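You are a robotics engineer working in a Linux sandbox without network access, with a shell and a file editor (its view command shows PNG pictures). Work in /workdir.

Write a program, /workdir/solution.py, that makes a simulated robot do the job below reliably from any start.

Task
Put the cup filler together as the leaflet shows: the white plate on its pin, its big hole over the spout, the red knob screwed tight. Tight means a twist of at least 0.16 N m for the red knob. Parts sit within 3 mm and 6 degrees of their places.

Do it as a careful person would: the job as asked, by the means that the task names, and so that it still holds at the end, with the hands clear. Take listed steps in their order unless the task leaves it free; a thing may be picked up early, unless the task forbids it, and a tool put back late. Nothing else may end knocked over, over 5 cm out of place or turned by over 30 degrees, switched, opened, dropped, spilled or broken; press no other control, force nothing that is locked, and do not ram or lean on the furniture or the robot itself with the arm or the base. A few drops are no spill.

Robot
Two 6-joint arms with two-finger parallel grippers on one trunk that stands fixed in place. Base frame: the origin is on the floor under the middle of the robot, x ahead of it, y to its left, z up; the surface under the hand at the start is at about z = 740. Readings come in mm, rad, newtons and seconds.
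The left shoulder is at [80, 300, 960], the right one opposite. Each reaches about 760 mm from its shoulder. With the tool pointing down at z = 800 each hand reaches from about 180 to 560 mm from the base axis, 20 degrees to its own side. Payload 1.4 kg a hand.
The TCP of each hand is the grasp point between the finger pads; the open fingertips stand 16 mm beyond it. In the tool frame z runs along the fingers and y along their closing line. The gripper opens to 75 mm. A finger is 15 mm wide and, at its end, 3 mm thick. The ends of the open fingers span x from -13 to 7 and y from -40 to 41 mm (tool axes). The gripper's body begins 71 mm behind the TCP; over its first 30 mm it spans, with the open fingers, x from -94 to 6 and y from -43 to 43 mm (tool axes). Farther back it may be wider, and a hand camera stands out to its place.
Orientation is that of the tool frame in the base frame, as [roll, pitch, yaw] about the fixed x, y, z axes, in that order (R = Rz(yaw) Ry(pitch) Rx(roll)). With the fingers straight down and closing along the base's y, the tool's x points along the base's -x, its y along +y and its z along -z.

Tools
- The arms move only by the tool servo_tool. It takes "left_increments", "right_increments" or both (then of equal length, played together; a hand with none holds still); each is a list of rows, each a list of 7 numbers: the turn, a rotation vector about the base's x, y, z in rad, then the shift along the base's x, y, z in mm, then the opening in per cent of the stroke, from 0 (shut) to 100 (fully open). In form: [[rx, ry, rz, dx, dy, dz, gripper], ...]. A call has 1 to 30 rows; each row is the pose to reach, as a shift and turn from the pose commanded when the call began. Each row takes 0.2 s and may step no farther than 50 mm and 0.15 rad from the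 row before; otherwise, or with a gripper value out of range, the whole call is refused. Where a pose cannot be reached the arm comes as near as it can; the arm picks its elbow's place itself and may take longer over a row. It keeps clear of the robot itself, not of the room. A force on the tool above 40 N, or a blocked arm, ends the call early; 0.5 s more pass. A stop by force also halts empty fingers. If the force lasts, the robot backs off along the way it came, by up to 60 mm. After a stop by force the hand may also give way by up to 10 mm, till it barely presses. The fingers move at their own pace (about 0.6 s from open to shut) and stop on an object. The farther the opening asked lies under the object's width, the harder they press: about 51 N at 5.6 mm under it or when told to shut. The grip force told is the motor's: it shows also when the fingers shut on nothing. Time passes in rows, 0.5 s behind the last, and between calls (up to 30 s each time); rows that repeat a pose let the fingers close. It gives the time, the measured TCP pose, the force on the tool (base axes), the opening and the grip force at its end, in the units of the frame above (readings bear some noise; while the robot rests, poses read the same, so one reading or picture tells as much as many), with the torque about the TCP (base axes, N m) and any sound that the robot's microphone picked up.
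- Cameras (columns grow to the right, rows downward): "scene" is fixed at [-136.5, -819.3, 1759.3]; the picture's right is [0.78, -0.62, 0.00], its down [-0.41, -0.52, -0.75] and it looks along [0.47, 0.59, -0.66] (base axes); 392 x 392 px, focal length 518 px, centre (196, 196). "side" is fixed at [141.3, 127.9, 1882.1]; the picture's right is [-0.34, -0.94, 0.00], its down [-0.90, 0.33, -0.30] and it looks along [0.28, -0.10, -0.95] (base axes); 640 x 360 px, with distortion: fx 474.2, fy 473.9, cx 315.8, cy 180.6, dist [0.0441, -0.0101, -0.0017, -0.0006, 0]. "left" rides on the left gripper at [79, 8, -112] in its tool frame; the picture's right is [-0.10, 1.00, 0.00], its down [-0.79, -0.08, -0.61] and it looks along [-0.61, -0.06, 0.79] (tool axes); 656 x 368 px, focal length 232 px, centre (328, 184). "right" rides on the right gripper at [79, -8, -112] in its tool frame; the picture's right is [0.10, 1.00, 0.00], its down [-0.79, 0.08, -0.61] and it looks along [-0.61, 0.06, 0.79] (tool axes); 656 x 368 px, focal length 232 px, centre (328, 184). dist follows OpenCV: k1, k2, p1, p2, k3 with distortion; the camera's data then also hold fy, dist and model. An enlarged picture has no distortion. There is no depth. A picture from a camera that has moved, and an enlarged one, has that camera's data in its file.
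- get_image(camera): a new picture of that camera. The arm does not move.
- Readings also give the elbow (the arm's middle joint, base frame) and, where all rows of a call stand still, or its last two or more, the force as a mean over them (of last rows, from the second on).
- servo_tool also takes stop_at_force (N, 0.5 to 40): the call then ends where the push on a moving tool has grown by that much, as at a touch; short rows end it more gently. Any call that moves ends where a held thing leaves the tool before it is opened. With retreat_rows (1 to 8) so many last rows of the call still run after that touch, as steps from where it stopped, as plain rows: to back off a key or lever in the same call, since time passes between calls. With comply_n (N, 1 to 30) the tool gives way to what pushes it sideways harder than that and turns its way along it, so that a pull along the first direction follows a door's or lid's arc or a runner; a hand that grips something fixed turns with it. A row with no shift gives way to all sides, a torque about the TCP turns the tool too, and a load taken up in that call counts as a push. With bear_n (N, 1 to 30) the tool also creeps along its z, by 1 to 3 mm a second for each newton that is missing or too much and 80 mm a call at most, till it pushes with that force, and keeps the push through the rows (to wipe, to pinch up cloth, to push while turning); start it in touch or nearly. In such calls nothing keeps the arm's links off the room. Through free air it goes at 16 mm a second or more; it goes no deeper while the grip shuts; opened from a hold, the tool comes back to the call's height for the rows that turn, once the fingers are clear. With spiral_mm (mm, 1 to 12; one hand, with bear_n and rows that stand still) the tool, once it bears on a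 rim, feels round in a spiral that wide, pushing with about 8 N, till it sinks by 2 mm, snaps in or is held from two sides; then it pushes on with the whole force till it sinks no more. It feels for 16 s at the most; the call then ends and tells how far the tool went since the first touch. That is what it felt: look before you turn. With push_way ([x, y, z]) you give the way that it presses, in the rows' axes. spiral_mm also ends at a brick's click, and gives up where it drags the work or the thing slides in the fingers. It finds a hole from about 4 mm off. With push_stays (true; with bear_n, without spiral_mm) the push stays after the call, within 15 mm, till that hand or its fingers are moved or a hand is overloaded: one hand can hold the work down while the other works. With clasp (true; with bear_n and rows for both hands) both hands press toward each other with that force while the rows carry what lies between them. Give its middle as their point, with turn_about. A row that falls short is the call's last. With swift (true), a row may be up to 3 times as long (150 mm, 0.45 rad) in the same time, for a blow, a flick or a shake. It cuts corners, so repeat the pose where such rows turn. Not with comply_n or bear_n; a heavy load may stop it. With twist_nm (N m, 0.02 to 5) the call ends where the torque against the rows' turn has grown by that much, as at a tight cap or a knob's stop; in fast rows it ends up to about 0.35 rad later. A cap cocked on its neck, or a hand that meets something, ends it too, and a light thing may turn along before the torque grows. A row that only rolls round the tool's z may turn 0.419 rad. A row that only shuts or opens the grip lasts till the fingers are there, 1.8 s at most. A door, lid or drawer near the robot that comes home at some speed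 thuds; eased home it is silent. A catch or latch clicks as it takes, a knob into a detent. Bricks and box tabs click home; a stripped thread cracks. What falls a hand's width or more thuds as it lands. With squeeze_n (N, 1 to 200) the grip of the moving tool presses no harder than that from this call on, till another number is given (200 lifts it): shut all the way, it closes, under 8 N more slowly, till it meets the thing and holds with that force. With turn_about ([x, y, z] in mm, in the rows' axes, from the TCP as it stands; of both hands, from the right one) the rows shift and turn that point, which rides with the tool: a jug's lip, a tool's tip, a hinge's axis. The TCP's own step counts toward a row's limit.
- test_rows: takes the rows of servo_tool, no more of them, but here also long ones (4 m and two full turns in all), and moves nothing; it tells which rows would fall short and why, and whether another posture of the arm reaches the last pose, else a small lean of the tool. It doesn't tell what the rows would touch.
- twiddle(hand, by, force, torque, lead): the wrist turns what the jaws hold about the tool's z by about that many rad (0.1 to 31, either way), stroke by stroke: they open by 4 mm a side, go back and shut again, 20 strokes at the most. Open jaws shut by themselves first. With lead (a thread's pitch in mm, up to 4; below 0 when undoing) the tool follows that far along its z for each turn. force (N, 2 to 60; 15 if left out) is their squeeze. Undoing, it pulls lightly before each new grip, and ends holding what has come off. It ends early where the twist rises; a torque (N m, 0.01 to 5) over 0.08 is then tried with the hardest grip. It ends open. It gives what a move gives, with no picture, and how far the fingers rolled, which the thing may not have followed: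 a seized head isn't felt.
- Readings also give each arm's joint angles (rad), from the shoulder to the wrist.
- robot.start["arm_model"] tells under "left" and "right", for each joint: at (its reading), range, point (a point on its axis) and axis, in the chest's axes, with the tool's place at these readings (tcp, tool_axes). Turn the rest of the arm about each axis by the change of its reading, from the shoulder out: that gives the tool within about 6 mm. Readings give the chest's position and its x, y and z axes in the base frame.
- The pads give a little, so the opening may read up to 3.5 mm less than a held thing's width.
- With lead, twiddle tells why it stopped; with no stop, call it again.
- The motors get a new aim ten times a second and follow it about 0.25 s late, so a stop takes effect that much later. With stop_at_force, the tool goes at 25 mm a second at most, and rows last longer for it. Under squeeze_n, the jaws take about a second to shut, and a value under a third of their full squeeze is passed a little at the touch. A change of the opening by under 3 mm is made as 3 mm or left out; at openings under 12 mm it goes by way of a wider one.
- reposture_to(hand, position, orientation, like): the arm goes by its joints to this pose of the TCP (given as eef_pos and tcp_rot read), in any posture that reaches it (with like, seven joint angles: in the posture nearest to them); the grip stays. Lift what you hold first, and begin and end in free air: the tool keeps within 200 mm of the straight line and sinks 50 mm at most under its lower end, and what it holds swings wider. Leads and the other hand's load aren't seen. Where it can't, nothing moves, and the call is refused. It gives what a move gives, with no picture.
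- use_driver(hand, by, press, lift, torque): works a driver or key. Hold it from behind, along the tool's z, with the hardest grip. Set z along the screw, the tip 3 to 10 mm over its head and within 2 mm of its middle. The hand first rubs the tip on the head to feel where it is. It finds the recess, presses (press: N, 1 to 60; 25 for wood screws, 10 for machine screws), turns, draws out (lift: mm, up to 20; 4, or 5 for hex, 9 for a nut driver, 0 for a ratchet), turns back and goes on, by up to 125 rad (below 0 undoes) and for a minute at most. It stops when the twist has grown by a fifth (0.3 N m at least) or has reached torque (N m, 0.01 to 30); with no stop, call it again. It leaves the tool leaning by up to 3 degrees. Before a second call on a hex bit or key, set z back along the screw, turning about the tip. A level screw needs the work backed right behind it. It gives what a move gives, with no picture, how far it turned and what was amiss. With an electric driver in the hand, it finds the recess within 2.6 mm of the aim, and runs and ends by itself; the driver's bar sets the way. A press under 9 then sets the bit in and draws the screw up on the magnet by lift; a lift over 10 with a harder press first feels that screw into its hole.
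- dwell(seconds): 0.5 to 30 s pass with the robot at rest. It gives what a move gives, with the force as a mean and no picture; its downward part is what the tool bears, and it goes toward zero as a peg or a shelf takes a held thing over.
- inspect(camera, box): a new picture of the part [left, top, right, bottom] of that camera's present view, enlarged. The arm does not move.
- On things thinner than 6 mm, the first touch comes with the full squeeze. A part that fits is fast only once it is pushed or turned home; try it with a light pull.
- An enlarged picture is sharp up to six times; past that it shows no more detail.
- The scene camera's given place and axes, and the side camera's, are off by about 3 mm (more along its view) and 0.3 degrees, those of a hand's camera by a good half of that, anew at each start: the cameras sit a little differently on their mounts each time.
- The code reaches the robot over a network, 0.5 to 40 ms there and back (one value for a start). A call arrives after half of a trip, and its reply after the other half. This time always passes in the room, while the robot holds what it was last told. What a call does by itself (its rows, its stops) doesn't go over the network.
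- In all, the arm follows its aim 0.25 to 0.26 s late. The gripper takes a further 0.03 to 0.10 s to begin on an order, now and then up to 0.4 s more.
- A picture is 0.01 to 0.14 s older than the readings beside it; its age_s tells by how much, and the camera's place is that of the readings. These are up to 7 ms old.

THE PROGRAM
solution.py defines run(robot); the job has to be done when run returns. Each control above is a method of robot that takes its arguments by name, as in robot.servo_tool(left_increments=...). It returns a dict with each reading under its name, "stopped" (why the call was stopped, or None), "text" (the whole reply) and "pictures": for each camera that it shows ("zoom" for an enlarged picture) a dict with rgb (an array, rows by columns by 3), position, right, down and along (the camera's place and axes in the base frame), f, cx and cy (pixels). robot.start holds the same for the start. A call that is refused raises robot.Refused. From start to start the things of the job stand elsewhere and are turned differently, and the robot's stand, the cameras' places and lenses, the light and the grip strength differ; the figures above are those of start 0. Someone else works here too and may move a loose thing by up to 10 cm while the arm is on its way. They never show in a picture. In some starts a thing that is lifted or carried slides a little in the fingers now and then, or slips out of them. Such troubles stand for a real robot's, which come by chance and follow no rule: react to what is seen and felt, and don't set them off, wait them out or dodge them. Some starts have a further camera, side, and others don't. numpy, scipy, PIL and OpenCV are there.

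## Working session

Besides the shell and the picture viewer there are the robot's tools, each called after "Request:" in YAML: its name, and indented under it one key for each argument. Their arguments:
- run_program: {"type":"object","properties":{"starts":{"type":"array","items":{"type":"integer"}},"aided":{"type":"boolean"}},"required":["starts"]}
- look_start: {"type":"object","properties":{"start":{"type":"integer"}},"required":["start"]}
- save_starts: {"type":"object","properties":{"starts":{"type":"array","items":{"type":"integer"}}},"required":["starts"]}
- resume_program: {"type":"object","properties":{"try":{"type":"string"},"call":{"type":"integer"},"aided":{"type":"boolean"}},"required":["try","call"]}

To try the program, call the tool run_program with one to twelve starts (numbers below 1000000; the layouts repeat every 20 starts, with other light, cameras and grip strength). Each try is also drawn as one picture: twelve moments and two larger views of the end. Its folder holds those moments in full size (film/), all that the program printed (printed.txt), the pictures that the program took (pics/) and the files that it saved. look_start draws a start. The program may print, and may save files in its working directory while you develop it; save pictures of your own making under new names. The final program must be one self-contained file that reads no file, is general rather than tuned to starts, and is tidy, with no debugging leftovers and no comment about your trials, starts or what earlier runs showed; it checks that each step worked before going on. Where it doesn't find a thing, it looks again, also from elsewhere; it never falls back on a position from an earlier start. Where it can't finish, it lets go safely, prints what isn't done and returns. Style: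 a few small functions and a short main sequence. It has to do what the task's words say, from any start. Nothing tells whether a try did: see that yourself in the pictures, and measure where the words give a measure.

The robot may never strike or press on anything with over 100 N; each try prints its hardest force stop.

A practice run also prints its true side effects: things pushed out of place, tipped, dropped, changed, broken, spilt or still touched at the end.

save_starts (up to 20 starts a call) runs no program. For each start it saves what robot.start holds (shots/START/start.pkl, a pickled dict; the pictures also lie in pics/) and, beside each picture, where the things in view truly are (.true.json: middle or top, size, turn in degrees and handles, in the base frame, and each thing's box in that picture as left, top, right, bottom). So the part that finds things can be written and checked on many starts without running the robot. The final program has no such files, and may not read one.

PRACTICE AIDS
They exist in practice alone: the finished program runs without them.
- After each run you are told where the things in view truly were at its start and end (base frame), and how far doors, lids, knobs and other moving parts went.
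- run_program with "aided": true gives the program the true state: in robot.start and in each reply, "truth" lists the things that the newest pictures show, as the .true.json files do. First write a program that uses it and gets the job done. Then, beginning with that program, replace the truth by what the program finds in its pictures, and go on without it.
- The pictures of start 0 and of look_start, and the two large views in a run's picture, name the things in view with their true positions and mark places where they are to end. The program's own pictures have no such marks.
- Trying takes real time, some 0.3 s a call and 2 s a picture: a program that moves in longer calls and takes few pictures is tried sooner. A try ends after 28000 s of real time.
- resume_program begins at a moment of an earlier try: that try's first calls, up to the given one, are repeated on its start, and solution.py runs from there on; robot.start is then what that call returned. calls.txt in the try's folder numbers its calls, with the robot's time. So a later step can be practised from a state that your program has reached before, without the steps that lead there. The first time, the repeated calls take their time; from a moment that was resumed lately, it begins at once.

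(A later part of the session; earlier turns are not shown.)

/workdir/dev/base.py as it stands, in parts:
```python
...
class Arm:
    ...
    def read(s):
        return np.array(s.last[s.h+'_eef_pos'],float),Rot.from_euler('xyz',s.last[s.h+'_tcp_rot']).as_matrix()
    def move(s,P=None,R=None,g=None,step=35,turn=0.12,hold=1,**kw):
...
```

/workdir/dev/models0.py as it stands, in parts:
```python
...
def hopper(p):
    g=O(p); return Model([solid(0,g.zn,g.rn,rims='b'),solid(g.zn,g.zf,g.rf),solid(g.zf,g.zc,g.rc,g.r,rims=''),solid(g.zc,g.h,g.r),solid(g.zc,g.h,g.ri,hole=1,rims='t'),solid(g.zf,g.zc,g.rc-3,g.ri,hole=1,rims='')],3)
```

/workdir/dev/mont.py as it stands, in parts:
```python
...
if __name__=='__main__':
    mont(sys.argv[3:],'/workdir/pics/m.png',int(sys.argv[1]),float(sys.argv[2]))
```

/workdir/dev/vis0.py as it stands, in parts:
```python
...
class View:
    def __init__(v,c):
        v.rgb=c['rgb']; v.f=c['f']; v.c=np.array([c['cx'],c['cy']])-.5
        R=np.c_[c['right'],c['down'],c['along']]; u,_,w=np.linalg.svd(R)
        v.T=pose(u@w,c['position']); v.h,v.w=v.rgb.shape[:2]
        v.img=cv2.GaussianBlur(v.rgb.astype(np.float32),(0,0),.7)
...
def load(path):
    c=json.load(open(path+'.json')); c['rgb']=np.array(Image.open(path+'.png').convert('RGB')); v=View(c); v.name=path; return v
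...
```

Request:
run_program:
  starts: [0,1]

```text
start 0: the program ran to its end; ended at 127 s after 153 calls; force stops 0; side effects: none; picture: runs/005_start0/film.png
truly, at the start (base frame, mm): orange spout middle [453.0, 249.0, 768.0], turned -100.0 degrees; white slide plate middle [600.0, 279.0, 751.0], turned -81.0 degrees; cup wheel middle [559.0, -193.0, 751.0], turned -91.0 degrees; blue dosing cup middle [426.0, -93.0, 758.0], turned -121.0 degrees; blue dosing cup middle [433.0, -192.0, 758.0], turned -78.0 degrees; blue dosing cup middle [413.0, -316.0, 758.0], turned -74.0 degrees; blue dosing cup middle [503.0, -333.0, 758.0], turned -113.0 degrees; black bridge middle [549.0, 451.0, 752.0], turned 18.0 degrees; steel hopper middle [614.0, -349.0, 786.0], turned -81.0 degrees; red knob middle [353.0, 178.0, 750.0], turned -96.0 degrees; blue clamp frame middle [555.0, -540.0, 758.0], turned -90.0 degrees; thumb nut middle [455.0, -580.0, 746.0], turned -90.0 degrees; frame rest middle [555.0, -540.0, 748.0], turned -90.0 degrees
truly, at the end (base frame, mm): orange spout middle [453.0, 249.0, 768.0], turned -100.0 degrees; white slide plate middle [600.0, 279.0, 751.0], turned -81.0 degrees; cup wheel middle [559.0, -193.0, 751.0], turned -91.0 degrees; blue dosing cup middle [426.0, -93.0, 758.0], turned -121.0 degrees; blue dosing cup middle [433.0, -192.0, 758.0], turned -78.0 degrees; blue dosing cup middle [413.0, -316.0, 758.0], turned -74.0 degrees; blue dosing cup middle [503.0, -333.0, 758.0], turned -113.0 degrees; black bridge middle [549.0, 451.0, 752.0], turned 18.0 degrees; steel hopper middle [614.0, -349.0, 786.0], turned -81.0 degrees; red knob middle [353.0, 178.0, 750.0], turned -96.0 degrees; thumb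 nut middle [455.0, -580.0, 746.0], turned -90.0 degrees; blue clamp frame middle [555.0, -540.0, 758.0], turned -90.0 degrees; frame rest middle [555.0, -540.0, 748.0], turned -90.0 degrees
0.27] F [-2.2, -0.6, 0.1] gap 75.0 None [] t 98.8
right cmd [440.7  -8.  880. ] err [ 0.2 -0.4  0.7] [0.26 0.14 0.3 ] F [-1.1, -1.7, 0.1] gap 75.0 None [] t 99.9
right cmd [441.4  -8.  880. ] err [-0.1 -0.7  0. ] [0.26 0.14 0.3 ] F [-2.5, -2.2, -0.3] gap 75.0 None [] t 101.1
right cmd [442.1  -8.  880. ] err [0.7 0.1 1. ] [0.31 0.03 0.19] F [-1.8, -1.6, -0.6] gap 75.0 None [] t 102.3
right cmd [441.4  -8.  880. ] err [0.8 0.4 0.5] [0.26 0.14 0.36] F [1.2, 0.8, 0.6] gap 75.0 None [] t 103.5
right cmd [440.7  -8.  880. ] err [-0.1 -0.5 -0.4] [0.15 0.27 0.38] F [1.6, 2.2, -0.8] gap 75.0 None [] t 104.6
right cmd [440.  -8. 880.] err [ 0.   0.1 -0.4] [0.15 0.27 0.38] F [3.0, 0.8, 0.5] gap 75.0 None [] t 105.8
right cmd [440.   -7.3 880. ] err [ 0.  -0.7 -0.4] [0.15 0.27 0.38] F [2.1, 1.7, -0.4] gap 75.0 None [] t 107.0
right cmd [440.   -6.6 880. ] err [-0.2 -0.2  0.1] [0.15 0.27 0.27] F [-0.2, -0.6, -0.2] gap 75.0 None [] t 108.2
right cmd [440.   -5.9 880. ] err [ 0.2 -0.1  0.5] [0.24 0.19 0.3 ] F [-1.0, -2.1, 0.0] gap 75.0 None [] t 109.3
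right cmd [440.   -6.6 880. ] err [-0.1  0.2  0.3] [0.2  0.17 0.33] F [1.8, 1.0, -0.6] gap 75.0 None [] t 110.5
right cmd [440.   -7.3 880. ] err [-0.2 -0.3 -0.6] [0.06 0.36 0.23] F [1.3, 1.3, 0.7] gap 75.0 None [] t 111.7
right cmd [440.  -8. 880.] err [-0.3  0.4 -0.6] [0.06 0.36 0.23] F [0.6, 1.2, -0.9] gap 75.0 None [] t 112.8
right cmd [440.   -8.  879.3] err [ 0.2 -0.4 -0.3] [0.1  0.38 0.21] F [1.1, 0.4, -0.5] gap 75.0 None [] t 114.0
right cmd [440.   -8.  878.6] err [-1.  -0.3 -0.6] [0.1  0.38 0.21] F [1.5, 1.5, -0.6] gap 75.0 None [] t 115.2
right cmd [440.   -8.  877.9] err [-0.9  0.2 -0.1] [0.06 0.36 0.29] F [0.1, -0.7, -0.3] gap 75.0 None [] t 116.3
right cmd [440.   -8.  878.6] err [-1.1  0.2 -0.4] [0.06 0.36 0.29] F [2.5, 0.9, -0.4] gap 75.0 None [] t 117.5
right cmd [440.   -8.  879.3] err [-1.1  0.2 -1.1] [0.06 0.36 0.29] F [1.9, 1.0, -0.4] gap 75.0 None [] t 118.7
right cmd [440.  -8. 880.] err [ 0.   0.3 -0.3] [0.18 0.22 0.21] F [0.5, -0.1, -1.7] gap 75.0 None [] t 119.9
right cmd [440.   -8.  869.5] err [0.5 0.  0.9] [0.26 0.26 0.17] F [0.6, -0.2, 0.7] gap 75.0 None [] t 121.0
right cmd [440.  -8. 880.] err [ 0.  -0.6 -1.6] [0.15 0.27 0.21] F [1.1, 0.7, -1.5] gap 75.0 None [] t 122.2
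right cmd [440.  -8. 880.] err [ 0.  -0.5 -1.6] [0.15 0.27 0.21] F [0.5, 0.1, -1.2] gap 75.0 None [] t 123.4
right cmd [ 330. -400.  950.] err [ 1.5 -0.4  0.1] [-0.02 -0.17  0.02] F [-2.3, 0.8, -0.5] gap 75.0 None [] t 126.5

start 1: the program ran to its end; ended at 126 s after 153 calls; force stops 0; side effects: none; picture: runs/005_start1/film.png
truly, at the start (base frame, mm): orange spout middle [415.0, 204.0, 768.0], turned -60.0 degrees; white slide plate middle [592.0, 246.0, 751.0], turned -102.0 degrees; cup wheel middle [611.0, -173.0, 751.0], turned -79.0 degrees; blue dosing cup middle [397.0, -33.0, 758.0], turned -79.0 degrees; blue dosing cup middle [370.0, -204.0, 758.0], turned -110.0 degrees; blue dosing cup middle [477.0, -214.0, 758.0], turned -80.0 degrees; blue dosing cup middle [552.0, -330.0, 758.0], turned -75.0 degrees; black bridge middle [459.0, 454.0, 752.0], turned 24.0 degrees; steel hopper middle [702.0, -365.0, 786.0], turned -88.0 degrees; red knob middle [326.0, 279.0, 750.0], turned -107.0 degrees; blue clamp frame middle [555.0, -540.0, 758.0], turned -90.0 degrees; thumb nut middle [455.0, -580.0, 746.0], turned -90.0 degrees; frame rest middle [555.0, -540.0, 748.0], turned -90.0 degrees
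truly, at the end (base frame, mm): orange spout middle [415.0, 204.0, 768.0], turned -60.0 degrees; white slide plate middle [592.0, 246.0, 751.0], turned -102.0 degrees; cup wheel middle [611.0, -173.0, 751.0], turned -79.0 degrees; blue dosing cup middle [397.0, -33.0, 758.0], turned -79.0 degrees; blue dosing cup middle [370.0, -204.0, 758.0], turned -110.0 degrees; blue dosing cup middle [477.0, -214.0, 758.0], turned -80.0 degrees; blue dosing cup middle [552.0, -330.0, 758.0], turned -75.0 degrees; black bridge middle [459.0, 454.0, 752.0], turned 24.0 degrees; steel hopper middle [702.0, -365.0, 786.0], turned -88.0 degrees; red knob middle [326.0, 279.0, 750.0], turned -107.0 degrees; thumb nut middle [455.0, -580.0, 746.0], turned -90.0 degrees; blue clamp frame middle [555.0, -540.0, 758.0], turned -90.0 degrees; frame rest middle [555.0, -540.0, 748.0], turned -90.0 degrees
1.0, 0.2, 0.9] gap 75.0 None [] t 98.4
right cmd [440.7  -8.  880. ] err [-1.  -0.4 -1.8] [0.12 0.13 0.31] F [-0.3, -1.1, 0.0] gap 75.0 None [] t 99.6
right cmd [441.4  -8.  880. ] err [-0.8 -0.7 -1.3] [0.14 0.08 0.2 ] F [-0.9, -0.5, -0.7] gap 75.0 None [] t 100.8
right cmd [442.1  -8.  880. ] err [-1.5 -0.7 -1.2] [0.14 0.08 0.2 ] F [-1.1, -0.5, -0.6] gap 75.0 None [] t 101.9
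right cmd [441.4  -8.  880. ] err [-0.7 -0.7 -1.2] [0.14 0.08 0.2 ] F [-0.2, -0.2, -1.0] gap 75.0 None [] t 103.1
right cmd [440.7  -8.  880. ] err [-0.6  0.1 -1.2] [0.14 0.08 0.31] F [0.1, 0.2, 0.7] gap 75.0 None [] t 104.3
right cmd [440.  -8. 880.] err [-1.  -0.5 -1.9] [0.12 0.13 0.31] F [1.4, 1.3, -0.2] gap 75.0 None [] t 105.4
right cmd [440.   -7.3 880. ] err [-0.5 -0.8 -1.3] [0.14 0.08 0.31] F [-0.4, -0.2, -0.6] gap 75.0 None [] t 106.6
right cmd [440.   -6.6 880. ] err [-0.7 -0.3 -0.4] [0.14 0.08 0.31] F [0.4, 0.0, 0.7] gap 75.0 None [] t 107.8
right cmd [440.   -5.9 880. ] err [-0.7 -1.  -0.5] [0.14 0.08 0.31] F [0.4, 0.2, 0.1] gap 75.0 None [] t 108.9
right cmd [440.   -6.6 880. ] err [-0.1 -0.9 -0.7] [0.14 0.08 0.2 ] F [-0.3, 1.1, -0.2] gap 75.0 None [] t 110.1
right cmd [440.   -7.3 880. ] err [-0.4 -0.2 -1.2] [0.14 0.08 0.2 ] F [-0.3, 0.2, 0.8] gap 75.0 None [] t 111.3
right cmd [440.  -8. 880.] err [-0.4 -1.1 -1.8] [0.07 0.24 0.14] F [0.8, 2.1, 0.5] gap 75.0 None [] t 112.4
right cmd [440.   -8.  879.3] err [-0.5 -1.1 -1.1] [0.07 0.24 0.14] F [1.2, 0.3, 0.0] gap 75.0 None [] t 113.6
right cmd [440.   -8.  878.6] err [-1.1  0.  -0.7] [0.07 0.24 0.26] F [-0.9, -1.1, 0.2] gap 75.0 None [] t 114.8
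right cmd [440.   -8.  877.9] err [-0.7  0.3 -0.5] [0.09 0.18 0.26] F [-0.3, -1.0, 0.8] gap 75.0 None [] t 115.9
right cmd [440.   -8.  878.6] err [-0.2 -0.7 -1. ] [0.09 0.18 0.08] F [0.5, 1.2, -1.7] gap 75.0 None [] t 117.1
right cmd [440.   -8.  879.3] err [-0.3 -0.6 -1.6] [0.14 0.08 0.14] F [1.6, 0.6, -0.6] gap 75.0 None [] t 118.2
right cmd [440.  -8. 880.] err [-0.4 -0.3 -1.3] [0.14 0.08 0.14] F [0.6, 1.1, -0.3] gap 75.0 None [] t 119.4
right cmd [440.   -8.  869.5] err [-0.7 -0.4  0.5] [0.14 0.08 0.14] F [-0.3, 0.0, 0.1] gap 75.0 None [] t 120.6
right cmd [440.  -8. 880.] err [-0.5  0.6 -0.3] [0.14 0.08 0.2 ] F [0.3, -0.7, -0.9] gap 75.0 None [] t 121.7
right cmd [440.  -8. 880.] err [-0.5  0.6 -0.3] [0.14 0.08 0.2 ] F [-2.0, 0.2, -0.8] gap 75.0 None [] t 122.9
right cmd [ 330. -400.  950.] err [ 1.1  1.3 -2.8] [-0.03 -0.11 -0.38] F [-1.2, 0.5, -0.1] gap 75.0 None [] t 126.1
```

```bash
mkdir -p /workdir/src; cd /workdir/src; cat > a_geometry.py <<'E'
"""Assemble the cup filler: spout, plate, wheel, four cups, knob, bridge, hopper.

The arms' readings are too coarse for the fits, so every move is steered by the hand
cameras: solid models of the machine and its parts are fitted to the edges in the pictures.
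Lengths are in mm, angles in rad, poses are 4 x 4 matrices in the base frame.
"""
import cv2
import numpy as np
from numpy.linalg import inv, norm
from scipy.spatial.transform import Rotation

DEG = np.pi / 180
UP = np.array([0.0, 0.0, 1.0])


class Trouble(Exception):
    """A step did not work out."""


# ---------------------------------------------------------------- poses

def turn(vector):
    return cv2.Rodrigues(np.asarray(vector, float))[0]


def turn_of(R):
    return Rotation.from_matrix(R[:3, :3]).as_rotvec()


def pose(R=np.eye(3), p=(0, 0, 0)):
    T = np.eye(4)
    T[:3, :3], T[:3, 3] = R, p
    return T


def at(x=0, y=0, z=0, yaw=0):
    return pose(turn([0, 0, yaw]), (x, y, z))


def apply(T, P):
    return np.asarray(P, float) @ T[:3, :3].T + T[:3, 3]


def unit(v):
    return v / np.maximum(norm(v, axis=-1, keepdims=True), 1e-9)


def nudged(T, twist, pivot=None):
    """T turned by twist[:3] about the pivot (its own origin if none) and shifted by twist[3:]."""
    pivot = T[:3, 3] if pivot is None else pivot
    R = turn(twist[:3])
    return pose(R, pivot - R @ pivot + twist[3:]) @ T


def twist_between(A, B):
    """The twist that nudges pose A to pose B."""
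    return np.r_[turn_of(B[:3, :3] @ A[:3, :3].T), B[:3, 3] - A[:3, 3]]


def yaw_of(T):
    return np.arctan2(T[1, 0] - T[0, 1], T[0, 0] + T[1, 1])


def tilt_of(T):
    return np.arccos(np.clip(T[2, 2], -1, 1))


def wrap(angle, period=2 * np.pi):
    return (angle + period / 2) % period - period / 2


def tool(p, heading, lean):
    """A tool pose with a level closing line, whose fingers lean from straight down toward the heading."""
    return pose(turn([0, 0, heading]) @ turn([0, -lean, 0]) @ np.diag([-1.0, 1, -1]), p)


E
cat > b_shapes.py <<'E'
# ---------------------------------------------------------------- solid models

def solid(z0, z1, r0, r1=None, x=0, y=0, hx=0, hy=0, lobes=0, hole=0, rims='bt'):
    """An upright cone, or a box of half sizes hx, hy grown by the radius. rims: which outlines show."""
    return dict(z0=z0, z1=z1, r0=r0, r1=r0 if r1 is None else r1, x=x, y=y, hx=hx, hy=hy,
                lobes=lobes, hole=hole, rims=rims)


def is_box(s):
    return s['hx'] > 0


def rim_points(s, angle, level, corner=None):
    """Points of a solid's lower (level 0) or upper (level 1) outline."""
    corner = np.sign(np.c_[np.cos(angle), np.sin(angle)]) if corner is None else corner
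    r = s['r%d' % level] + s['lobes'] * np.cos(8 * angle)
    return np.c_[s['x'] + corner[:, 0] * s['hx'] + r * np.cos(angle),
                 s['y'] + corner[:, 1] * s['hy'] + r * np.sin(angle),
                 np.full(len(angle), s['z%d' % level], float)]


def rim_samples(s, level, step):
    """Evenly spread points of that outline, with their tangents."""
    P, D = [], []
    if not is_box(s):
        n = 4 * int(np.clip(s['r0'] * np.pi / 2 / step, 3, 22))
        angle = (np.arange(n) + 0.5) * 2 * np.pi / n
        P.append(rim_points(s, angle, level))
        D.append(unit(rim_points(s, angle + 1e-4, level) - P[0]))
    for k, (nx, ny) in enumerate([(1, 0), (0, 1), (-1, 0), (0, -1)]):
        half = s['hy'] if nx else s['hx']
        if half:
            n = int(np.clip(2 * half / step, 3, 36))
            t = (2 * np.arange(n) + 1) / n - 1
            P.append(rim_points(s, np.full(n, k * np.pi / 2), level, np.c_[nx + t * ny, ny + t * nx]))
            D.append(np.tile([-ny, nx, 0.0], (n, 1)))
    return np.vstack(P), np.vstack(D)


class Shape:
    """A union of solids less its holes; tells which edges a camera can see."""

    def __init__(self, solids, step=3.0):
        self.solids, self.step = solids, step
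        self.table = {k: np.array([s[k] for s in solids], np.float32) for k in solids[0] if k != 'rims'}
        self.height = float(self.table['z1'].max())
        P, D, upper = [], [], []
        for s in solids:
            found = [rim_samples(s, level, step) + (level,) for level in (0, 1) if 'bt'[level] in s['rims']]
            if is_box(s) and s['rims']:
                found.append(self.uprights(s, (np.arange(4) + 0.5) * np.pi / 2) + (0,))
            for p, d, level in found:
                P.append(p), D.append(d), upper.append(np.full(len(p), level == 1))
        P, D, upper = np.vstack(P), np.vstack(D), np.concatenate(upper)
        real = self.is_crease(P, D)
        self.P, self.D = P[real], D[real]
        self.tops = P[real & upper], D[real & upper]

    def is_crease(self, P, D):
        a = unit(np.cross(D, np.where(np.abs(D[:, 2:]) < 0.5, UP, [1.0, 0, 0])))
        b = np.cross(D, a)
        inside = sum(self.distance(P + 0.5 * (a * np.cos(t) + b * np.sin(t))) < 0
                     for t in (np.arange(16) + 0.5) * np.pi / 8)
        return inside % 8 != 0

    def uprights(self, s, angle):
        low, high = rim_points(s, angle, 0), rim_points(s, angle, 1)
        n = int(np.clip((s['z1'] - s['z0']) / self.step * 1.3, 1, 30))
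        t = (np.arange(n)[:, None] + 0.5) / n
        return (low[:, None] + (high - low)[:, None] * t).reshape(-1, 3), np.repeat(unit(high - low), n, 0)

    def edges(self, eye):
        """The creases, and the sides of the round solids as seen from the eye."""
        P, D = [self.P], [self.D]
        angle = np.arange(97) * np.pi / 48 + 0.01
        for s in self.solids:
            if not (s['hole'] or is_box(s) or s['z1'] - s['z0'] < 2.5):
                low = rim_points(s, angle, 0)
                out = np.cross(rim_points(s, angle + 1e-4, 0) - low, rim_points(s, angle, 1) - low)
                facing = ((eye - low) * out).sum(1)
                k = np.nonzero(facing[:-1] * facing[1:] < 0)[0]
                p, d = self.uprights(s, angle[k] + np.pi / 48 * facing[k] / (facing[k] - facing[k + 1]))
                P.append(p), D.append(d)
        return np.vstack(P), np.vstack(D)

    def distance(self, P):
        """Rough signed distance of points from the surface."""
        t, P = self.table, P.astype(np.float32)
        dx, dy, z = P[:, :1] - t['x'], P[:, 1:2] - t['y'], P[:, 2:]
        qx, qy = np.abs(dx) - t['hx'], np.abs(dy) - t['hy']
        r = t['r0'] + (t['r1'] - t['r0']) * np.clip((z - t['z0']) / (t['z1'] - t['z0']), 0, 1)
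        if t['lobes'].any():
            r = r + t['lobes'] * np.cos(8 * np.arctan2(dy, dx))
        d = np.hypot(np.maximum(qx, 0), np.maximum(qy, 0)) + np.minimum(np.maximum(qx, qy), 0) - r
        d = np.maximum(d, np.maximum(t['z0'] - z, z - t['z1']) - t['hole'])
        hole = t['hole'] > 0
        body = d[:, ~hole].min(1)
        return np.maximum(body, -d[:, hole].min(1)) if hole.any() else body

    def hides(self, P, eye, margin=-0.12):
        """Whether the shape, grown by the margin, stands between each point and the eye."""
        length, way = norm(eye - P, axis=1), unit(eye - P)
        t, hidden, live = np.full(len(P), 0.8 + 3 * max(margin, 0)), np.zeros(len(P), bool), np.arange(len(P))
        while len(live):
            d = self.distance(P[live] + way[live] * t[live, None]) - margin
            hidden[live[d < 0]] = True
            t[live] += np.maximum(0.9 * d, 0.7 + 0.04 * t[live])
            live = live[(d >= 0) & (t[live] < length[live])]
        return hidden


E
cat > c_models.py <<'E'
# The machine's frame: origin on the table under the shaft, x from the spout's ring to the posts.
ARM = 48.0
QUARTERS = [(1, 0), (0, 1), (0, -1), (-1, 0)]
MACHINE = Shape(
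    [solid(0, 8, 0, x=-5, hx=79, hy=117.5),
     solid(8, 104.6, 1, x=23, hx=37, hy=48.8),
     solid(104.6, 146.5, 0, hx=6, hy=6),
     solid(146.5, 149.9, 1.7, 0, hx=4.3, hy=4.3, rims='t'),
     solid(149.9, 163, 3.9, rims='t'),
     solid(104.6, 109.7, 2.9, x=20, y=-24),
     solid(109.7, 111.6, 2.9, 1.5, x=20, y=-24, rims='t'),
     solid(60.2, 67.3, 24, x=-ARM),
     solid(60.2, 67.3, 17, x=-ARM, hole=1),
     solid(60.2, 67.3, 0, x=-19, hx=8, hy=8, rims='')]
    + [s for y in (-100, 100) for s in (solid(8, 139.6, 7.95, x=ARM, y=y, rims='t'),
                                        solid(139.6, 161.6, 4.9, x=ARM, y=y, rims=''),
                                        solid(161.6, 165.5, 4.9, 2.9, x=ARM, y=y, rims='t'))], 4)
E
cat > d_vision.py <<'E'
# ---------------------------------------------------------------- fitting models to pictures

class Body:
    """A shape at a pose. doubt: how far off its tilt, yaw, xy and z may be (none: it is not refitted)."""

    def __init__(self, shape, T, doubt=None):
        self.shape, self.T, self.doubt = shape, T, doubt
        self.match = self.seen = 0


def doubt(tilt, yaw, xy, z):
    return np.array([tilt * DEG, tilt * DEG, yaw * DEG, xy, xy, z])


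# The gripper's outline in the left hand's picture: column and row when shut, and their change per mm of gap.
FINGERS = [[(325, 149, -0.83, 0.08), (331, 149, -0.83, 0.08), (332, 165, -0.77, 0.08), (326, 275, -0.69, 0.1),
            (260, 275, -1.38, 0.0), (272, 238, -1.12, 0.03), (314, 178, -0.95, 0.08)],
           [(326, 149, 0.85, -0.07), (332, 149, 0.85, -0.07), (344, 176, 1.05, -0.08), (395, 232, 1.3, -0.15),
            (408, 280, 1.65, -0.1), (336, 280, 0.93, 0.0), (326, 170, 0.85, 0.0)],
           [(215, 275, -0.8, -0.05), (330, 260, 0, 0), (400, 256, 0.6, 0), (470, 280, 0.8, -0.1),
            (484, 370, 0, 0), (205, 370, 0, 0)]]


class View:
    """One picture. Pixel coordinates count from the middle of the first pixel."""

    def __init__(self, picture, hand=None, gap=0.0):
        self.rgb, self.f = picture['rgb'], picture['f']
        self.centre = np.array([picture['cx'], picture['cy']]) - 0.5
        u, _, w = np.linalg.svd(np.c_[picture['right'], picture['down'], picture['along']])
        self.told = pose(u @ w, picture['position'])
        self.size = np.array(self.rgb.shape[1::-1])
        self.smooth = cv2.GaussianBlur(self.rgb.astype(np.float32), (0, 0), 0.7)
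        self.free = self.outside_gripper(hand, gap)
        self.fields = {}

    def outside_gripper(self, hand, gap):
        mask = np.zeros(self.rgb.shape[:2], np.uint8)
        zoom = self.f / HAND_F
        for outline in map(np.array, FINGERS if hand else []):
            p = (outline[:, :2] + gap * outline[:, 2:] - HAND_PX / 2) * [1 if hand == 'left' else -1, 1]
            p = [np.round(p * zoom + self.centre).astype(np.int32)]
            cv2.fillPoly(mask, p, 1)
            cv2.polylines(mask, p, True, 1, int(5 * zoom + 4))
        mask[:4], mask[-4:], mask[:, :4], mask[:, -4:] = 1, 1, 1, 1
        return mask == 0

    def pixels(self, Q):
        """Where points given in the camera's frame appear."""
        return Q[..., :2] / np.maximum(Q[..., 2:], 1) * self.f + self.centre

    def index(self, uv):
        return (np.clip(uv[..., 1] + 0.5, 0, self.size[1] - 1).astype(int),
                np.clip(uv[..., 0] + 0.5, 0, self.size[0] - 1).astype(int))

    def field(self, reach):
        """For 12 directions, how clearly an edge of that direction passes within reach of each pixel."""
        if reach not in self.fields:
            gx, gy = (cv2.Sobel(self.smooth, -1, *d, scale=1 / 8) for d in ((1, 0), (0, 1)))
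            xx, xy, yy = (gx * gx).mean(2), (gx * gy).mean(2), (gy * gy).mean(2)
            strength, angle = np.sqrt(xx + yy), 0.5 * np.arctan2(2 * xy, xx - yy)
            strength = np.clip((strength - 1.2) / 6, 0, 1) * strength / (cv2.dilate(strength, np.ones((3, 3))) + 1e-3)
            kernel = cv2.getStructuringElement(cv2.MORPH_ELLIPSE, (2 * (reach // 2) + 1,) * 2)
            F = np.array([cv2.GaussianBlur(cv2.dilate(strength * np.exp(-(wrap(angle - k * np.pi / 12, np.pi) / 0.3) ** 2),
                                                      kernel), (0, 0), 0.4 * reach) for k in range(12)])
            self.fields[reach] = F - 0.7 * F.mean(0)
        return self.fields[reach]

    def support(self, poses, P, D, reach):
        """How well the edge points agree with the picture for each of many poses in the camera's frame."""
        scores, field = [], self.field(reach)
        for T in np.array_split(poses.astype(np.float32), len(poses) // 2000 + 1):
            R = T[:, :3, :3].transpose(0, 2, 1)
            Q = P.astype(np.float32) @ R + T[:, None, :3, 3]
            uv = self.pixels(Q)
            along = self.pixels(Q + 0.5 * D.astype(np.float32) @ R) - uv
            way = np.round(np.arctan2(along[..., 0], -along[..., 1]) * 12 / np.pi).astype(int) % 12
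            row, col = self.index(uv)
            free = self.free[row, col]
            scores.append((field[way, row, col] * free).sum(1) / np.maximum(free.sum(1), 0.6 * len(P)))
        return np.concatenate(scores)

    def steps_across(self, uv, normal, reach):
        """Offsets and strengths of the three clearest steps in colour along each normal."""
        s = np.arange(-reach - 1.5, reach + 1.6, 0.5)
        line = uv[:, None] + normal[:, None] * s[:, None]
        along = (normal[:, ::-1] * [1, -1])[:, None]
        colour = sum(cv2.remap(self.smooth, (line + k * along).astype(np.float32), None, cv2.INTER_LINEAR,
                               borderMode=cv2.BORDER_REPLICATE) for k in (-1.6, -0.5, 0.5, 1.6)) / 4
        slope = norm(colour[:, 2:] - colour[:, :-2], axis=2) / np.sqrt(3)
        slope = cv2.GaussianBlur(slope, (3, 1), 0)
        a, b, c = slope[:, :-2], slope[:, 1:-1], slope[:, 2:]
        peak = np.where((b > a) & (b >= c) & (b > 2.5), b, 0)
        offset = s[2:-2] + 0.25 * (a - c) / np.minimum(a - 2 * b + c, -1e-6)
        best = np.argsort(-peak, axis=1)[:, :3]
        return np.take_along_axis(offset, best, 1), np.take_along_axis(peak, best, 1)


HAND_F, HAND_PX = 232.5, np.array([656, 368])


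class Shot:
    """Pictures from one camera place. T is the camera's pose; its doubt counts about the pivot."""

    def __init__(self, views, T, doubt=None, pivot=None):
        self.views, self.T, self.doubt = views, T, doubt
        self.pivot = T[:3, 3] if pivot is None else pivot


def visible_edges(body, view, camera, others=()):
    """The body's edge points and tangents, in its own frame, that the view should show."""
    eye = apply(inv(body.T), camera[:3, 3])
    P, D = body.shape.edges(eye)
    Q = apply(inv(camera) @ body.T, P)
    ok = (Q[:, 2] > 20) & view.free[view.index(view.pixels(Q))] & (np.abs((unit(eye - P) * D).sum(1)) < 0.97)
    ok[ok] = ~body.shape.hides(P[ok], eye)
    for other in others:
        if other is not body:
            back = inv(other.T)
            ok[ok] = ~other.shape.hides(apply(back @ body.T, P[ok]), apply(back, camera[:3, 3]), 0.3)
    return P[ok], D[ok]


class Track:
    """The edge points of one body in one view, with the steps in the picture that they may belong to."""

    def __init__(self, body, shot, view, others):
        self.body, self.shot, self.view = body, shot, view
        self.P, self.D = visible_edges(body, view, shot.T, others)

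    def search(self, reach):
        T = inv(self.shot.T) @ self.body.T
        self.origin = self.view.pixels(apply(T, self.P))
        along = unit(self.view.pixels(apply(T, self.P + 0.05 * self.D)) - self.origin)
        self.normal = along[:, ::-1] * [-1, 1]
        self.offset, self.peak = self.view.steps_across(self.origin, self.normal, reach + 1)

    def misfit(self, reach):
        """Each point's distance from its step, its weight, its place, and the distance's gradient in space."""
        X = apply(self.body.T, self.P)
        Q = apply(inv(self.shot.T), X)
        gap = self.offset - ((self.view.pixels(Q) - self.origin) * self.normal).sum(1)[:, None]
        best = np.where(self.peak > 0, (gap / reach) ** 2 - 0.15 * np.log1p(self.peak), 1e9).argmin(1)[:, None]
        gap, peak = np.take_along_axis(gap, best, 1)[:, 0], np.take_along_axis(self.peak, best, 1)[:, 0]
        weight = np.minimum(peak / 8, 1) * np.maximum(0, 1 - (gap / reach) ** 2) ** 2
        slope = np.c_[self.normal, -(self.normal * Q[:, :2]).sum(1) / Q[:, 2]] * self.view.f / Q[:, 2:]
        return gap, weight, X, slope @ self.shot.T[:3, :3].T


def refine(shots, bodies, others=(), reaches=(6, 4, 2.5, 1.6, 1.2), priors=None):
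    """Move all cameras and bodies that are in doubt until the bodies' edges lie on the pictures' edges."""
    free = [t for t in shots + bodies if t.doubt is not None]
    slot = {id(t): slice(6 * i, 6 * i + 6) for i, t in enumerate(free)}
    priors = {id(t): (priors or {}).get(id(t), t.T) for t in free}
    pivots = {id(t): apply(inv(t.T), t.pivot) if t in shots else np.zeros(3) for t in free}
    for stage, reach in enumerate(reaches):
        if stage in (0, len(reaches) - 2):
            tracks = [Track(b, s, v, [*bodies, *others]) for s in shots for v in s.views for b in bodies]
            tracks = [t for t in tracks if len(t.P)]
        for track in tracks:
            track.search(reach)
        for _ in range(3):
            H, g = np.zeros((6 * len(free),) * 2), np.zeros(6 * len(free))
            for t in free:
                k, lever = slot[id(t)], at(*pivots[id(t)])
                H[k, k] += np.diag(t.doubt ** -2.0)
                g[k] += twist_between(t.T @ lever, priors[id(t)] @ lever) / t.doubt ** 2
            for track in tracks:
                gap, weight, X, slope = track.misfit(reach)
                J = np.zeros((len(gap), len(g)))
                for t, sign in ((track.body, 1), (track.shot, -1)):
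                    if t.doubt is not None:
                        J[:, slot[id(t)]] = sign * np.c_[np.cross(X - apply(t.T, pivots[id(t)]), slope), slope]
                weight = weight / (0.6 * reach) ** 2
                H += J.T @ (J * weight[:, None])
                g += J.T @ (weight * gap)
            step = np.linalg.solve(H, g) if free else g
            for t in free:
                t.T = nudged(t.T, step[slot[id(t)]], apply(t.T, pivots[id(t)]))
    for t in shots + bodies:
        weights = [k.misfit(1.6)[1] for k in tracks if t in (k.body, k.shot)]
        t.seen = sum(map(len, weights))
        t.match = sum(w.sum() for w in weights) / max(t.seen, 1)
        t.pivot = apply(t.T, pivots[id(t)]) if t in shots and t in free else getattr(t, 'pivot', None)
    return inv(H) if free else None


def scatter(T, doubt, pivot, count):
    """Poses spread at random round T."""
    twists = RANDOM.normal(size=(count, 6)) * doubt
    twists[0] = 0
    moves = np.tile(np.eye(4), (count, 1, 1))
    moves[:, :3, :3] = Rotation.from_rotvec(twists[:, :3]).as_matrix()
    moves[:, :3, 3] = pivot - moves[:, :3, :3] @ pivot + twists[:, 3:]
    return moves @ T


RANDOM = np.random.default_rng(0)


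def thinned(P, D, count):
    k = np.linspace(0, len(P) - 1, min(count, len(P))).astype(int)
    return P[k], D[k]


def best_of(thing, starts, shot, bodies, others, reaches=(6, 4, 2.5, 1.6)):
    """Refine the pose of a shot or body alone from several starts and keep the one that matches best."""
    fixed = {t: t.doubt for t in [shot] + bodies if t is not thing}
    prior, pivot, results = thing.T, apply(inv(shot.T), shot.pivot), []
    for t in fixed:
        t.doubt = None
    for T in starts:
        thing.T = T
        shot.pivot = apply(shot.T, pivot)
        refine([shot], bodies, others, reaches, {id(thing): prior})
        results.append((thing.match * thing.seen / (thing.seen + 30), thing.match, thing.seen, thing.T))
    _, thing.match, thing.seen, thing.T = max(results, key=lambda r: r[0])
    shot.pivot = apply(shot.T, pivot)
    for t, value in fixed.items():
        t.doubt = value
    return thing.match


def likeliest(view, poses, P, D, reach, keep):
    """Indices of the best supported poses (in the camera's frame) that differ visibly from each other."""
    order = np.argsort(-view.support(poses, P, D, reach))[:200]
    uv = view.pixels(P[::4] @ poses[order, :3, :3].transpose(0, 2, 1) + poses[order, None, :3, 3])
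    chosen = []
    for i in range(len(order)):
        if len(chosen) < keep and all(norm(uv[i] - uv[j], axis=1).mean() > reach for j in chosen):
            chosen.append(i)
    return order[chosen]


def locate_camera(shot, body, others=(), count=12000):
    """Search the whole of the shot's doubt for the camera pose that shows the body as it is."""
    view = shot.views[0]
    P, D = thinned(*visible_edges(body, view, shot.T, others), 140)
    if len(P) < 20:
        return 0.0
    cameras = scatter(shot.T, shot.doubt, shot.pivot, count)
    best = likeliest(view, inv(cameras) @ body.T, P, D, 6, 4)
    return best_of(shot, cameras[best], shot, [body], others, (8, 6, 4, 2.5, 1.6))


def locate_body(shot, body, others=(), count=6000):
    """Search the whole of the body's doubt for the pose in which the shot shows it."""
    view = shot.views[0]
    P, D = thinned(*visible_edges(body, view, shot.T, others), 140)
    if len(P) < 20:
        body.match = 0.0
        return 0.0
    poses = scatter(body.T, body.doubt, apply(body.T, [0, 0, body.shape.height / 2]), count)
    best = likeliest(view, inv(shot.T) @ poses, P, D, 6, 4)
    return best_of(body, poses[best], shot, [body], others, (8, 6, 4, 2.5, 1.6))


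E
cd ../dev; cat > lib.py <<'E'
import glob,pickle,json,time,sys
for f in sorted(glob.glob('/workdir/src/[a-d]_*.py')): exec(compile(open(f).read(),f,'exec'))
from PIL import Image
np.set_printoptions(precision=2,suppress=True,linewidth=170)
def overlay(shot,view,bodies,others=(),scale=1,text=''):
    im=cv2.resize(view.rgb,None,fx=scale,fy=scale,interpolation=cv2.INTER_CUBIC)
    c,_=cv2.findContours((~view.free).astype(np.uint8),cv2.RETR_LIST,cv2.CHAIN_APPROX_SIMPLE)
    cv2.polylines(im,[(k*scale).astype(np.int32) for k in c],True,(255,255,0),1)
    for b in bodies:
        t=Track(b,shot,view,[*bodies,*others])
        if not len(t.P): continue
        t.search(2); g,w,_,_=t.misfit(1.6)
        for p,k in zip(t.origin,w): cv2.circle(im,tuple(((p+.5)*scale*8-4).astype(int)),8,(0,255,0) if k>.3 else(255,0,255),-1,cv2.LINE_AA,3)
    cv2.putText(im,text,(5,14),0,.45,(255,0,0),1,cv2.LINE_AA)
    return im
def grid(ims,out='/workdir/pics/m.png',n=3):
    h=max(i.shape[0] for i in ims);w=max(i.shape[1] for i in ims)
    W=np.zeros((h*((len(ims)+n-1)//n),w*n,3),np.uint8)
    for i,m in enumerate(ims): W[i//n*h:i//n*h+m.shape[0],i%n*w:i%n*w+m.shape[1]]=m
    Image.fromarray(W).save(out)
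def readpose(o,h): return pose(Rotation.from_euler('xyz',o[h+'_tcp_rot']).as_matrix(),o[h+'_eef_pos'])
E
cat > t1.py <<'E'
from lib import *
out={}
for s in (0,1):
    L=pickle.load(open(f'../runs/005_start{s}/log.pkl','rb'))
    v=View(L[0]['pictures']['zoom']); M=Body(MACHINE,at(540,42,740),doubt(.3,5,15,3)); sh=Shot([v],v.told)
    print(locate_body(sh,M,count=20000),M.T[:3,3],turn_of(M.T)/DEG); M.doubt=None; M.T=at(*M.T[:2,3],740,yaw_of(M.T))
    ims=[];rows=[];E=None
    for o in L[1:]:
        h=o['hand']; pic=list(o['pictures'].values())[0]; v=View(pic,h,75)
        z='zoom' in o['pictures']
        if h+'_eef_pos' not in o: print(o.keys()); break
        rd=readpose(o,h); t=time.time()
        sh=Shot([v],v.told,doubt(4,3,4,4),rd[:3,3])
        locate_camera(sh,M); refine([sh],[M],reaches=(2.5,1.6,1.2))
        tr=sh.T@inv(v.told)@rd; e=twist_between(rd,tr)
        rows.append((h,rd,tr,o[h+'_joint angles'],sh.match,o['cmd']))
        print(h[0],rd[:3,3],f'{sh.match:.2f}',e[3:],'w',e[:3]/DEG,'tool',rd[:3,:3].T@e[:3]/DEG,f'{time.time()-t:.1f}')
        ims.append(overlay(sh,v,[M]))
    out[s]=rows
    if s==0: grid([ims[i] for i in(0,3,9,14,15,36)])
pickle.dump(out,open('err.pkl','wb'))
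E
time python3 t1.py | head -80
```

```text
0.7600918709900742 [535.76  41.61 741.12] [ 0.06 -0.17  0.06]
dict_keys(['stopped', 'text', 'taken', 'pictures', 'cmd', 'hand'])Traceback (most recent call last):
  File "/workdir/dev/t1.py", line 20, in <module>
    if s==0: grid([ims[i] for i in(0,3,9,14,15,36)])
                   ~~~^^^
IndexError: list index out of range

real	0m1.063s
user	0m0.974s
sys	0m0.176s
```

```bash
cd /workdir/dev; python3 - <<'E'
s=open('t1.py').read()
s=s.replace("""        if h+'_eef_pos' not in o: print(o.keys()); break
        rd=readpose(o,h); t=time.time()""","""        rd=v.told@inv(View(S['pictures'][h]).told)@readpose(S,h); t=time.time()""").replace("o[h+'_joint angles']","None").replace("    ims=[];","    S=pickle.load(open(f'../shots/{s}/start.pkl','rb'))\n    ims=[];")
open('t1.py','w').write(s)
E
time python3 t1.py > t1.txt; head -74 t1.txt | cut -c1-130
```

```text
0.7600918709900742 [535.76  41.61 741.12] [ 0.06 -0.17  0.06]
l [349.5  249.6  948.85] 0.72 [11.17 -4.83  0.91] w [ 1.78  1.81 -2.58] tool [-0.64  2.46  2.58] 0.2
l [299.84 300.61 860.56] 0.85 [ 9.36 -6.82 -1.06] w [ 1.87  1.15 -2.33] tool [-0.29  2.08  2.42] 0.2
l [430.53 301.78 861.08] 0.69 [ 6.52 -3.06 -4.61] w [ 0.93  0.49 -2.52] tool [0.65 1.01 2.45] 0.2
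l [520.59 291.72 859.79] 0.72 [ 5.91 -4.69 -3.64] w [ 0.49 -0.21 -2.1 ] tool [0.9  0.39 1.93] 0.3
l [400.55 170.57 930.59] 0.71 [6.92 1.61 1.61] w [ 1.76  1.75 -2.44] tool [0.22 2.48 2.44] 0.2
l [330.07  59.6  900.89] 0.87 [10.88  5.92 -2.33] w [ 1.7   0.93 -3.18] tool [-1.7   0.93  3.18] 0.2
l [397.94  59.88 898.73] 0.77 [11.48  5.41 -3.98] w [ 3.26  0.99 -2.28] tool [-1.5   1.54  3.49] 0.2
l [398.7  100.43 859.97] 0.71 [11.09  3.18 -4.23] w [ 3.36  0.92 -2.06] tool [-0.72  2.25  3.29] 0.2
l [467.37  80.5  930.18] 0.74 [ 9.29  1.84 -3.72] w [ 2.83  0.91 -2.26] tool [-0.75  2.03  3.05] 0.2
l [469.77  80.06 929.74] 0.69 [ 8.37 -0.26 -4.66] w [ 2.43  0.16 -1.92] tool [0.06 2.07 2.32] 0.2
l [469.3   80.31 930.35] 0.77 [10.48  4.96 -3.65] w [ 3.25  1.51 -2.12] tool [-1.44  1.53  3.59] 0.2
l [468.6   61.17 928.44] 0.71 [10.54  1.74 -5.14] w [ 3.48  0.78 -1.83] tool [-0.72  2.17  3.29] 0.2
l [420.39 199.79 898.16] 0.72 [ 9.22  2.17 -2.9 ] w [ 2.23  1.55 -2.4 ] tool [-0.73  1.92  2.99] 0.2
l [420.62 300.41 900.93] 0.75 [ 8.3   0.13 -1.04] w [ 1.27  1.87 -2.56] tool [-0.56  1.86  2.81] 0.2
l [500.85 331.04 860.84] 0.63 [ 7.92 -1.76 -0.54] w [ 1.76  1.85 -2.26] tool [-0.33  2.12  2.65] 0.3
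l [437.6   93.02 880.5 ] 0.64 [ 9.88  2.46 -3.97] w [ 3.09  0.86 -2.15] tool [-0.59  2.1   3.19] 0.3
l [438.85  92.22 880.65] 0.64 [10.09  2.47 -4.24] w [ 3.08  0.86 -2.16] tool [-0.57  2.09  3.19] 0.3
l [439.71  92.06 880.65] 0.63 [ 9.94  2.26 -4.24] w [ 3.07  0.87 -2.19] tool [-0.55  2.09  3.21] 0.3
l [440.88  91.79 880.61] 0.64 [ 9.81  1.98 -3.92] w [ 3.09  0.84 -2.22] tool [-0.55  2.08  3.25] 0.3
l [441.03  91.85 880.06] 0.65 [ 9.61  1.99 -4.15] w [ 3.08  0.86 -2.23] tool [-0.54  2.09  3.25] 0.3
l [440.67  91.24 880.08] 0.64 [ 9.97  2.64 -4.18] w [ 3.08  0.86 -2.15] tool [-0.58  2.1   3.18] 0.3
l [439.26  91.83 878.58] 0.64 [10.26  2.65 -4.26] w [ 3.1   0.88 -2.11] tool [-0.63  2.12  3.15] 0.3
l [439.68  92.49 878.85] 0.64 [ 9.84  2.04 -4.36] w [ 3.11  0.91 -2.19] tool [-0.57  2.15  3.22] 0.4
l [439.02  92.96 879.37] 0.63 [ 9.87  2.04 -4.58] w [ 3.11  0.92 -2.21] tool [-0.56  2.16  3.24] 0.3
l [439.02  92.96 879.37] 0.64 [ 9.84  2.1  -4.56] w [ 3.12  0.92 -2.21] tool [-0.56  2.16  3.24] 0.3
l [439.02  92.97 879.37] 0.64 [ 9.83  2.15 -4.57] w [ 3.11  0.92 -2.21] tool [-0.56  2.16  3.24] 0.3
l [439.19  92.21 879.72] 0.64 [10.3   2.59 -4.27] w [ 3.08  0.88 -2.14] tool [-0.59  2.11  3.17] 0.3
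l [439.2   92.21 879.74] 0.64 [10.29  2.6  -4.22] w [ 3.09  0.87 -2.14] tool [-0.6   2.1   3.17] 0.3
l [439.2   92.21 879.85] 0.64 [10.33  2.56 -4.3 ] w [ 3.09  0.87 -2.13] tool [-0.61  2.1   3.17] 0.3
l [439.46  92.49 879.28] 0.63 [10.22  2.23 -4.05] w [ 3.08  0.85 -2.18] tool [-0.57  2.08  3.2 ] 0.3
l [439.1   92.1  878.85] 0.64 [10.43  2.73 -4.06] w [ 3.06  0.87 -2.12] tool [-0.59  2.09  3.15] 0.3
l [440.13  91.91 878.83] 0.63 [ 9.99  2.58 -4.09] w [ 3.09  0.88 -2.13] tool [-0.6   2.11  3.17] 0.4
l [439.98  91.42 879.35] 0.63 [10.17  3.06 -4.46] w [ 3.1   0.9  -2.07] tool [-0.63  2.14  3.12] 0.3
l [439.99  91.41 879.37] 0.64 [10.22  3.04 -4.41] w [ 3.11  0.91 -2.07] tool [-0.63  2.15  3.12] 0.3
l [439.09  91.56 870.1 ] 0.62 [10.59  3.16 -3.87] w [ 3.09  0.92 -2.05] tool [-0.64  2.15  3.09] 0.3
l [438.95  91.11 880.05] 0.63 [10.51  3.47 -4.74] w [ 3.11  0.91 -2.01] tool [-0.68  2.15  3.08] 0.3
l [438.97  91.14 880.06] 0.64 [10.5   3.39 -4.62] w [ 3.11  0.91 -2.02] tool [-0.67  2.15  3.08] 0.3
r [ 349.16 -250.4   949.6 ] 0.80 [-1.44  0.76 -0.5 ] w [-1.16 10.39  1.23] tool [-4.16  9.59 -1.24] 0.2
r [ 300.56 -298.6   859.49] 0.33 [-0.66  0.55  0.55] w [-1.78 -2.55  4.41] tool [ 2.2  -0.85 -4.85] 0.2
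r [ 431.96 -299.47  860.14] 0.76 [ 6.81  6.76 -2.9 ] w [-0.04 10.26  2.33] tool [-8.16  6.62  0.48] 0.2
r [ 520.66 -288.74  859.71] 0.57 [  4.37   7.12 -10.12] w [2.73 8.5  1.72] tool [-7.7   0.37  4.81] 0.3
r [ 399.03 -169.23  929.92] 0.79 [  9.82 -11.71  -0.3 ] w [-3.6  11.7   2.47] tool [-5.17 11.27 -1.57] 0.3
r [330.14 -60.12 901.04] 0.72 [ -2.07 -13.75   3.59] w [-5.88  8.63 -1.16] tool [5.84 8.65 1.18] 0.2
r [399.85 -59.11 899.4 ] 0.34 [-9.76 -0.8  -5.45] w [-11.56   6.29  -3.11] tool [10.49  8.2  -2.42] 0.3
r [ 399.77 -100.28  858.74] 0.30 [-9.26  1.91  5.04] w [-10.36  13.94  -4.01] tool [ 5.31 17.    0.76] 0.3
r [469.87 -80.34 929.81] 0.42 [  9.45 -12.21  -9.33] w [-7.52 14.32  1.36] tool [-0.23 16.15 -1.56] 0.3
r [470.89 -79.93 931.14] 0.37 [  7.31  -9.68 -10.42] w [-5.74 11.38  1.68] tool [-5.55 11.24  2.85] 0.3
r [469.84 -80.44 930.69] 0.24 [  3.06 -12.22  -0.56] w [-7.6  11.36 -1.06] tool [ 6.24 11.4  -4.37] 0.3
r [471.2  -59.88 929.71] 0.20 [10.73 -5.46 -2.26] w [-10.63  13.04  -0.16] tool [ 2.68 16.28 -3.26] 0.3
r [ 419.8  -200.02  901.35] 0.62 [  3.19 -12.56  -9.66] w [-2.82 11.1   2.53] tool [-0.31 11.43 -2.62] 0.3
r [ 418.74 -299.74  900.01] 0.64 [ 1.06  1.57 -2.01] w [ 0.71 11.06  1.79] tool [-1.19 11.05 -1.55] 0.3
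r [ 499.91 -328.69  860.82] 0.57 [ -0.86   5.11 -18.71] w [ 1.36 10.45  1.9 ] tool [-3.65 10.07  0.1 ] 0.3
r [440.32  -8.92 880.29] 0.11 [-2.29 -0.44 -6.78] w [-7.12 12.92 -1.38] tool [ 1.6  14.72  0.57] 0.3
r [441.38  -8.17 881.06] 0.13 [ 2.68 -7.68 -0.78] w [-8.62 13.6   0.95] tool [ 1.02 15.98 -1.91] 0.3
r [441.81  -8.37 880.58] 0.08 [ 4.57 -0.24  9.69] w [-2.85 -3.91 -4.85] tool [ 6.32 -2.34  1.2 ] 0.3
r [443.29  -7.53 881.26] 0.07 [ 2.15 -6.64 -4.5 ] w [-7.47  4.22  6.17] tool [ 0.11  7.03 -7.88] 0.3
r [442.6   -7.31 880.85] 0.09 [-3.79 -3.51  0.05] w [-13.09   4.95   1.04] tool [ 7.04 10.08 -6.78] 0.3
r [440.73  -8.08 880.  ] 0.11 [-7.46  9.08 -0.23] w [-5.6   8.02  4.36] tool [-1.37  9.66 -4.41] 0.3
r [440.4   -7.67 880.02] 0.12 [ 5.3   4.5  10.91] w [-12.8   -5.37  -4.47] tool [13.69  0.61 -4.97] 0.3
r [440.4   -7.67 880.02] 0.10 [-7.4  -2.83  3.57] w [-12.37  10.    -3.77] tool [ 7.79 14.33 -1.21] 0.3
r [439.92  -6.81 880.45] 0.12 [-1.25 -2.5  -6.69] w [-14.82   6.32  -2.99] tool [10.31 12.04 -4.17] 0.3
r [440.66  -5.48 880.98] 0.10 [ 2.91 -3.19 -4.59] w [-10.83   9.52  -0.91] tool [ 5.1  13.23 -2.76] 0.3
r [440.34  -5.94 880.83] 0.11 [-8.67  3.48 -3.24] w [-5.53  6.04  5.46] tool [-1.44  7.85 -5.77] 0.3
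r [440.07  -7.42 879.77] 0.08 [-6.3  -4.94  2.35] w [-13.03   6.27  -1.85] tool [ 8.36 11.22 -4.1 ] 0.3
r [440.07  -7.42 879.76] 0.11 [-3.4   0.64 -2.33] w [-5.49  6.97  6.85] tool [-2.6   8.66 -6.62] 0.3
r [440.65  -8.28 879.14] 0.08 [ 2.82  7.06 -6.07] w [-11.96 -12.29   0.21] tool [ 12.54  -6.05 -10.01] 0.3
r [439.57  -7.94 878.59] 0.11 [-3.74  0.88  1.36] w [-11.78   9.75  -1.29] tool [ 5.97 13.83 -2.93] 0.3
r [439.57  -7.43 878.46] 0.12 [ -3.04 -10.47  -4.68] w [-9.27 11.33 -2.86] tool [ 4.6  14.19  0.11] 0.3
r [439.47  -7.4  878.79] 0.11 [-1.84  0.57 -0.95] w [-5.84  7.79  7.  ] tool [-2.72  9.56 -6.71] 0.3
r [439.37  -7.4  878.79] 0.08 [-2.23 -3.99 -6.91] w [-9.95  2.33  4.03] tool [ 3.87  6.35 -8.08] 0.3
r [440.36  -7.39 880.07] 0.13 [-8.91 -5.26  0.97] w [-8.99  9.27  0.64] tool [ 2.94 12.22 -3.05] 0.2
r [441.18  -7.52 870.71] 0.14 [-3.13  1.37  2.65] w [-10.37  12.64  -0.48] tool [ 3.5  15.84 -2.05] 0.2
r [440.15  -8.01 878.46] 0.11 [-4.52 -1.13 -0.3 ] w [-9.94  9.08 -0.1 ] tool [ 4.15 12.44 -3.04] 0.3
real	0m42.388s
user	0m41.689s
sys	0m0.916s
```

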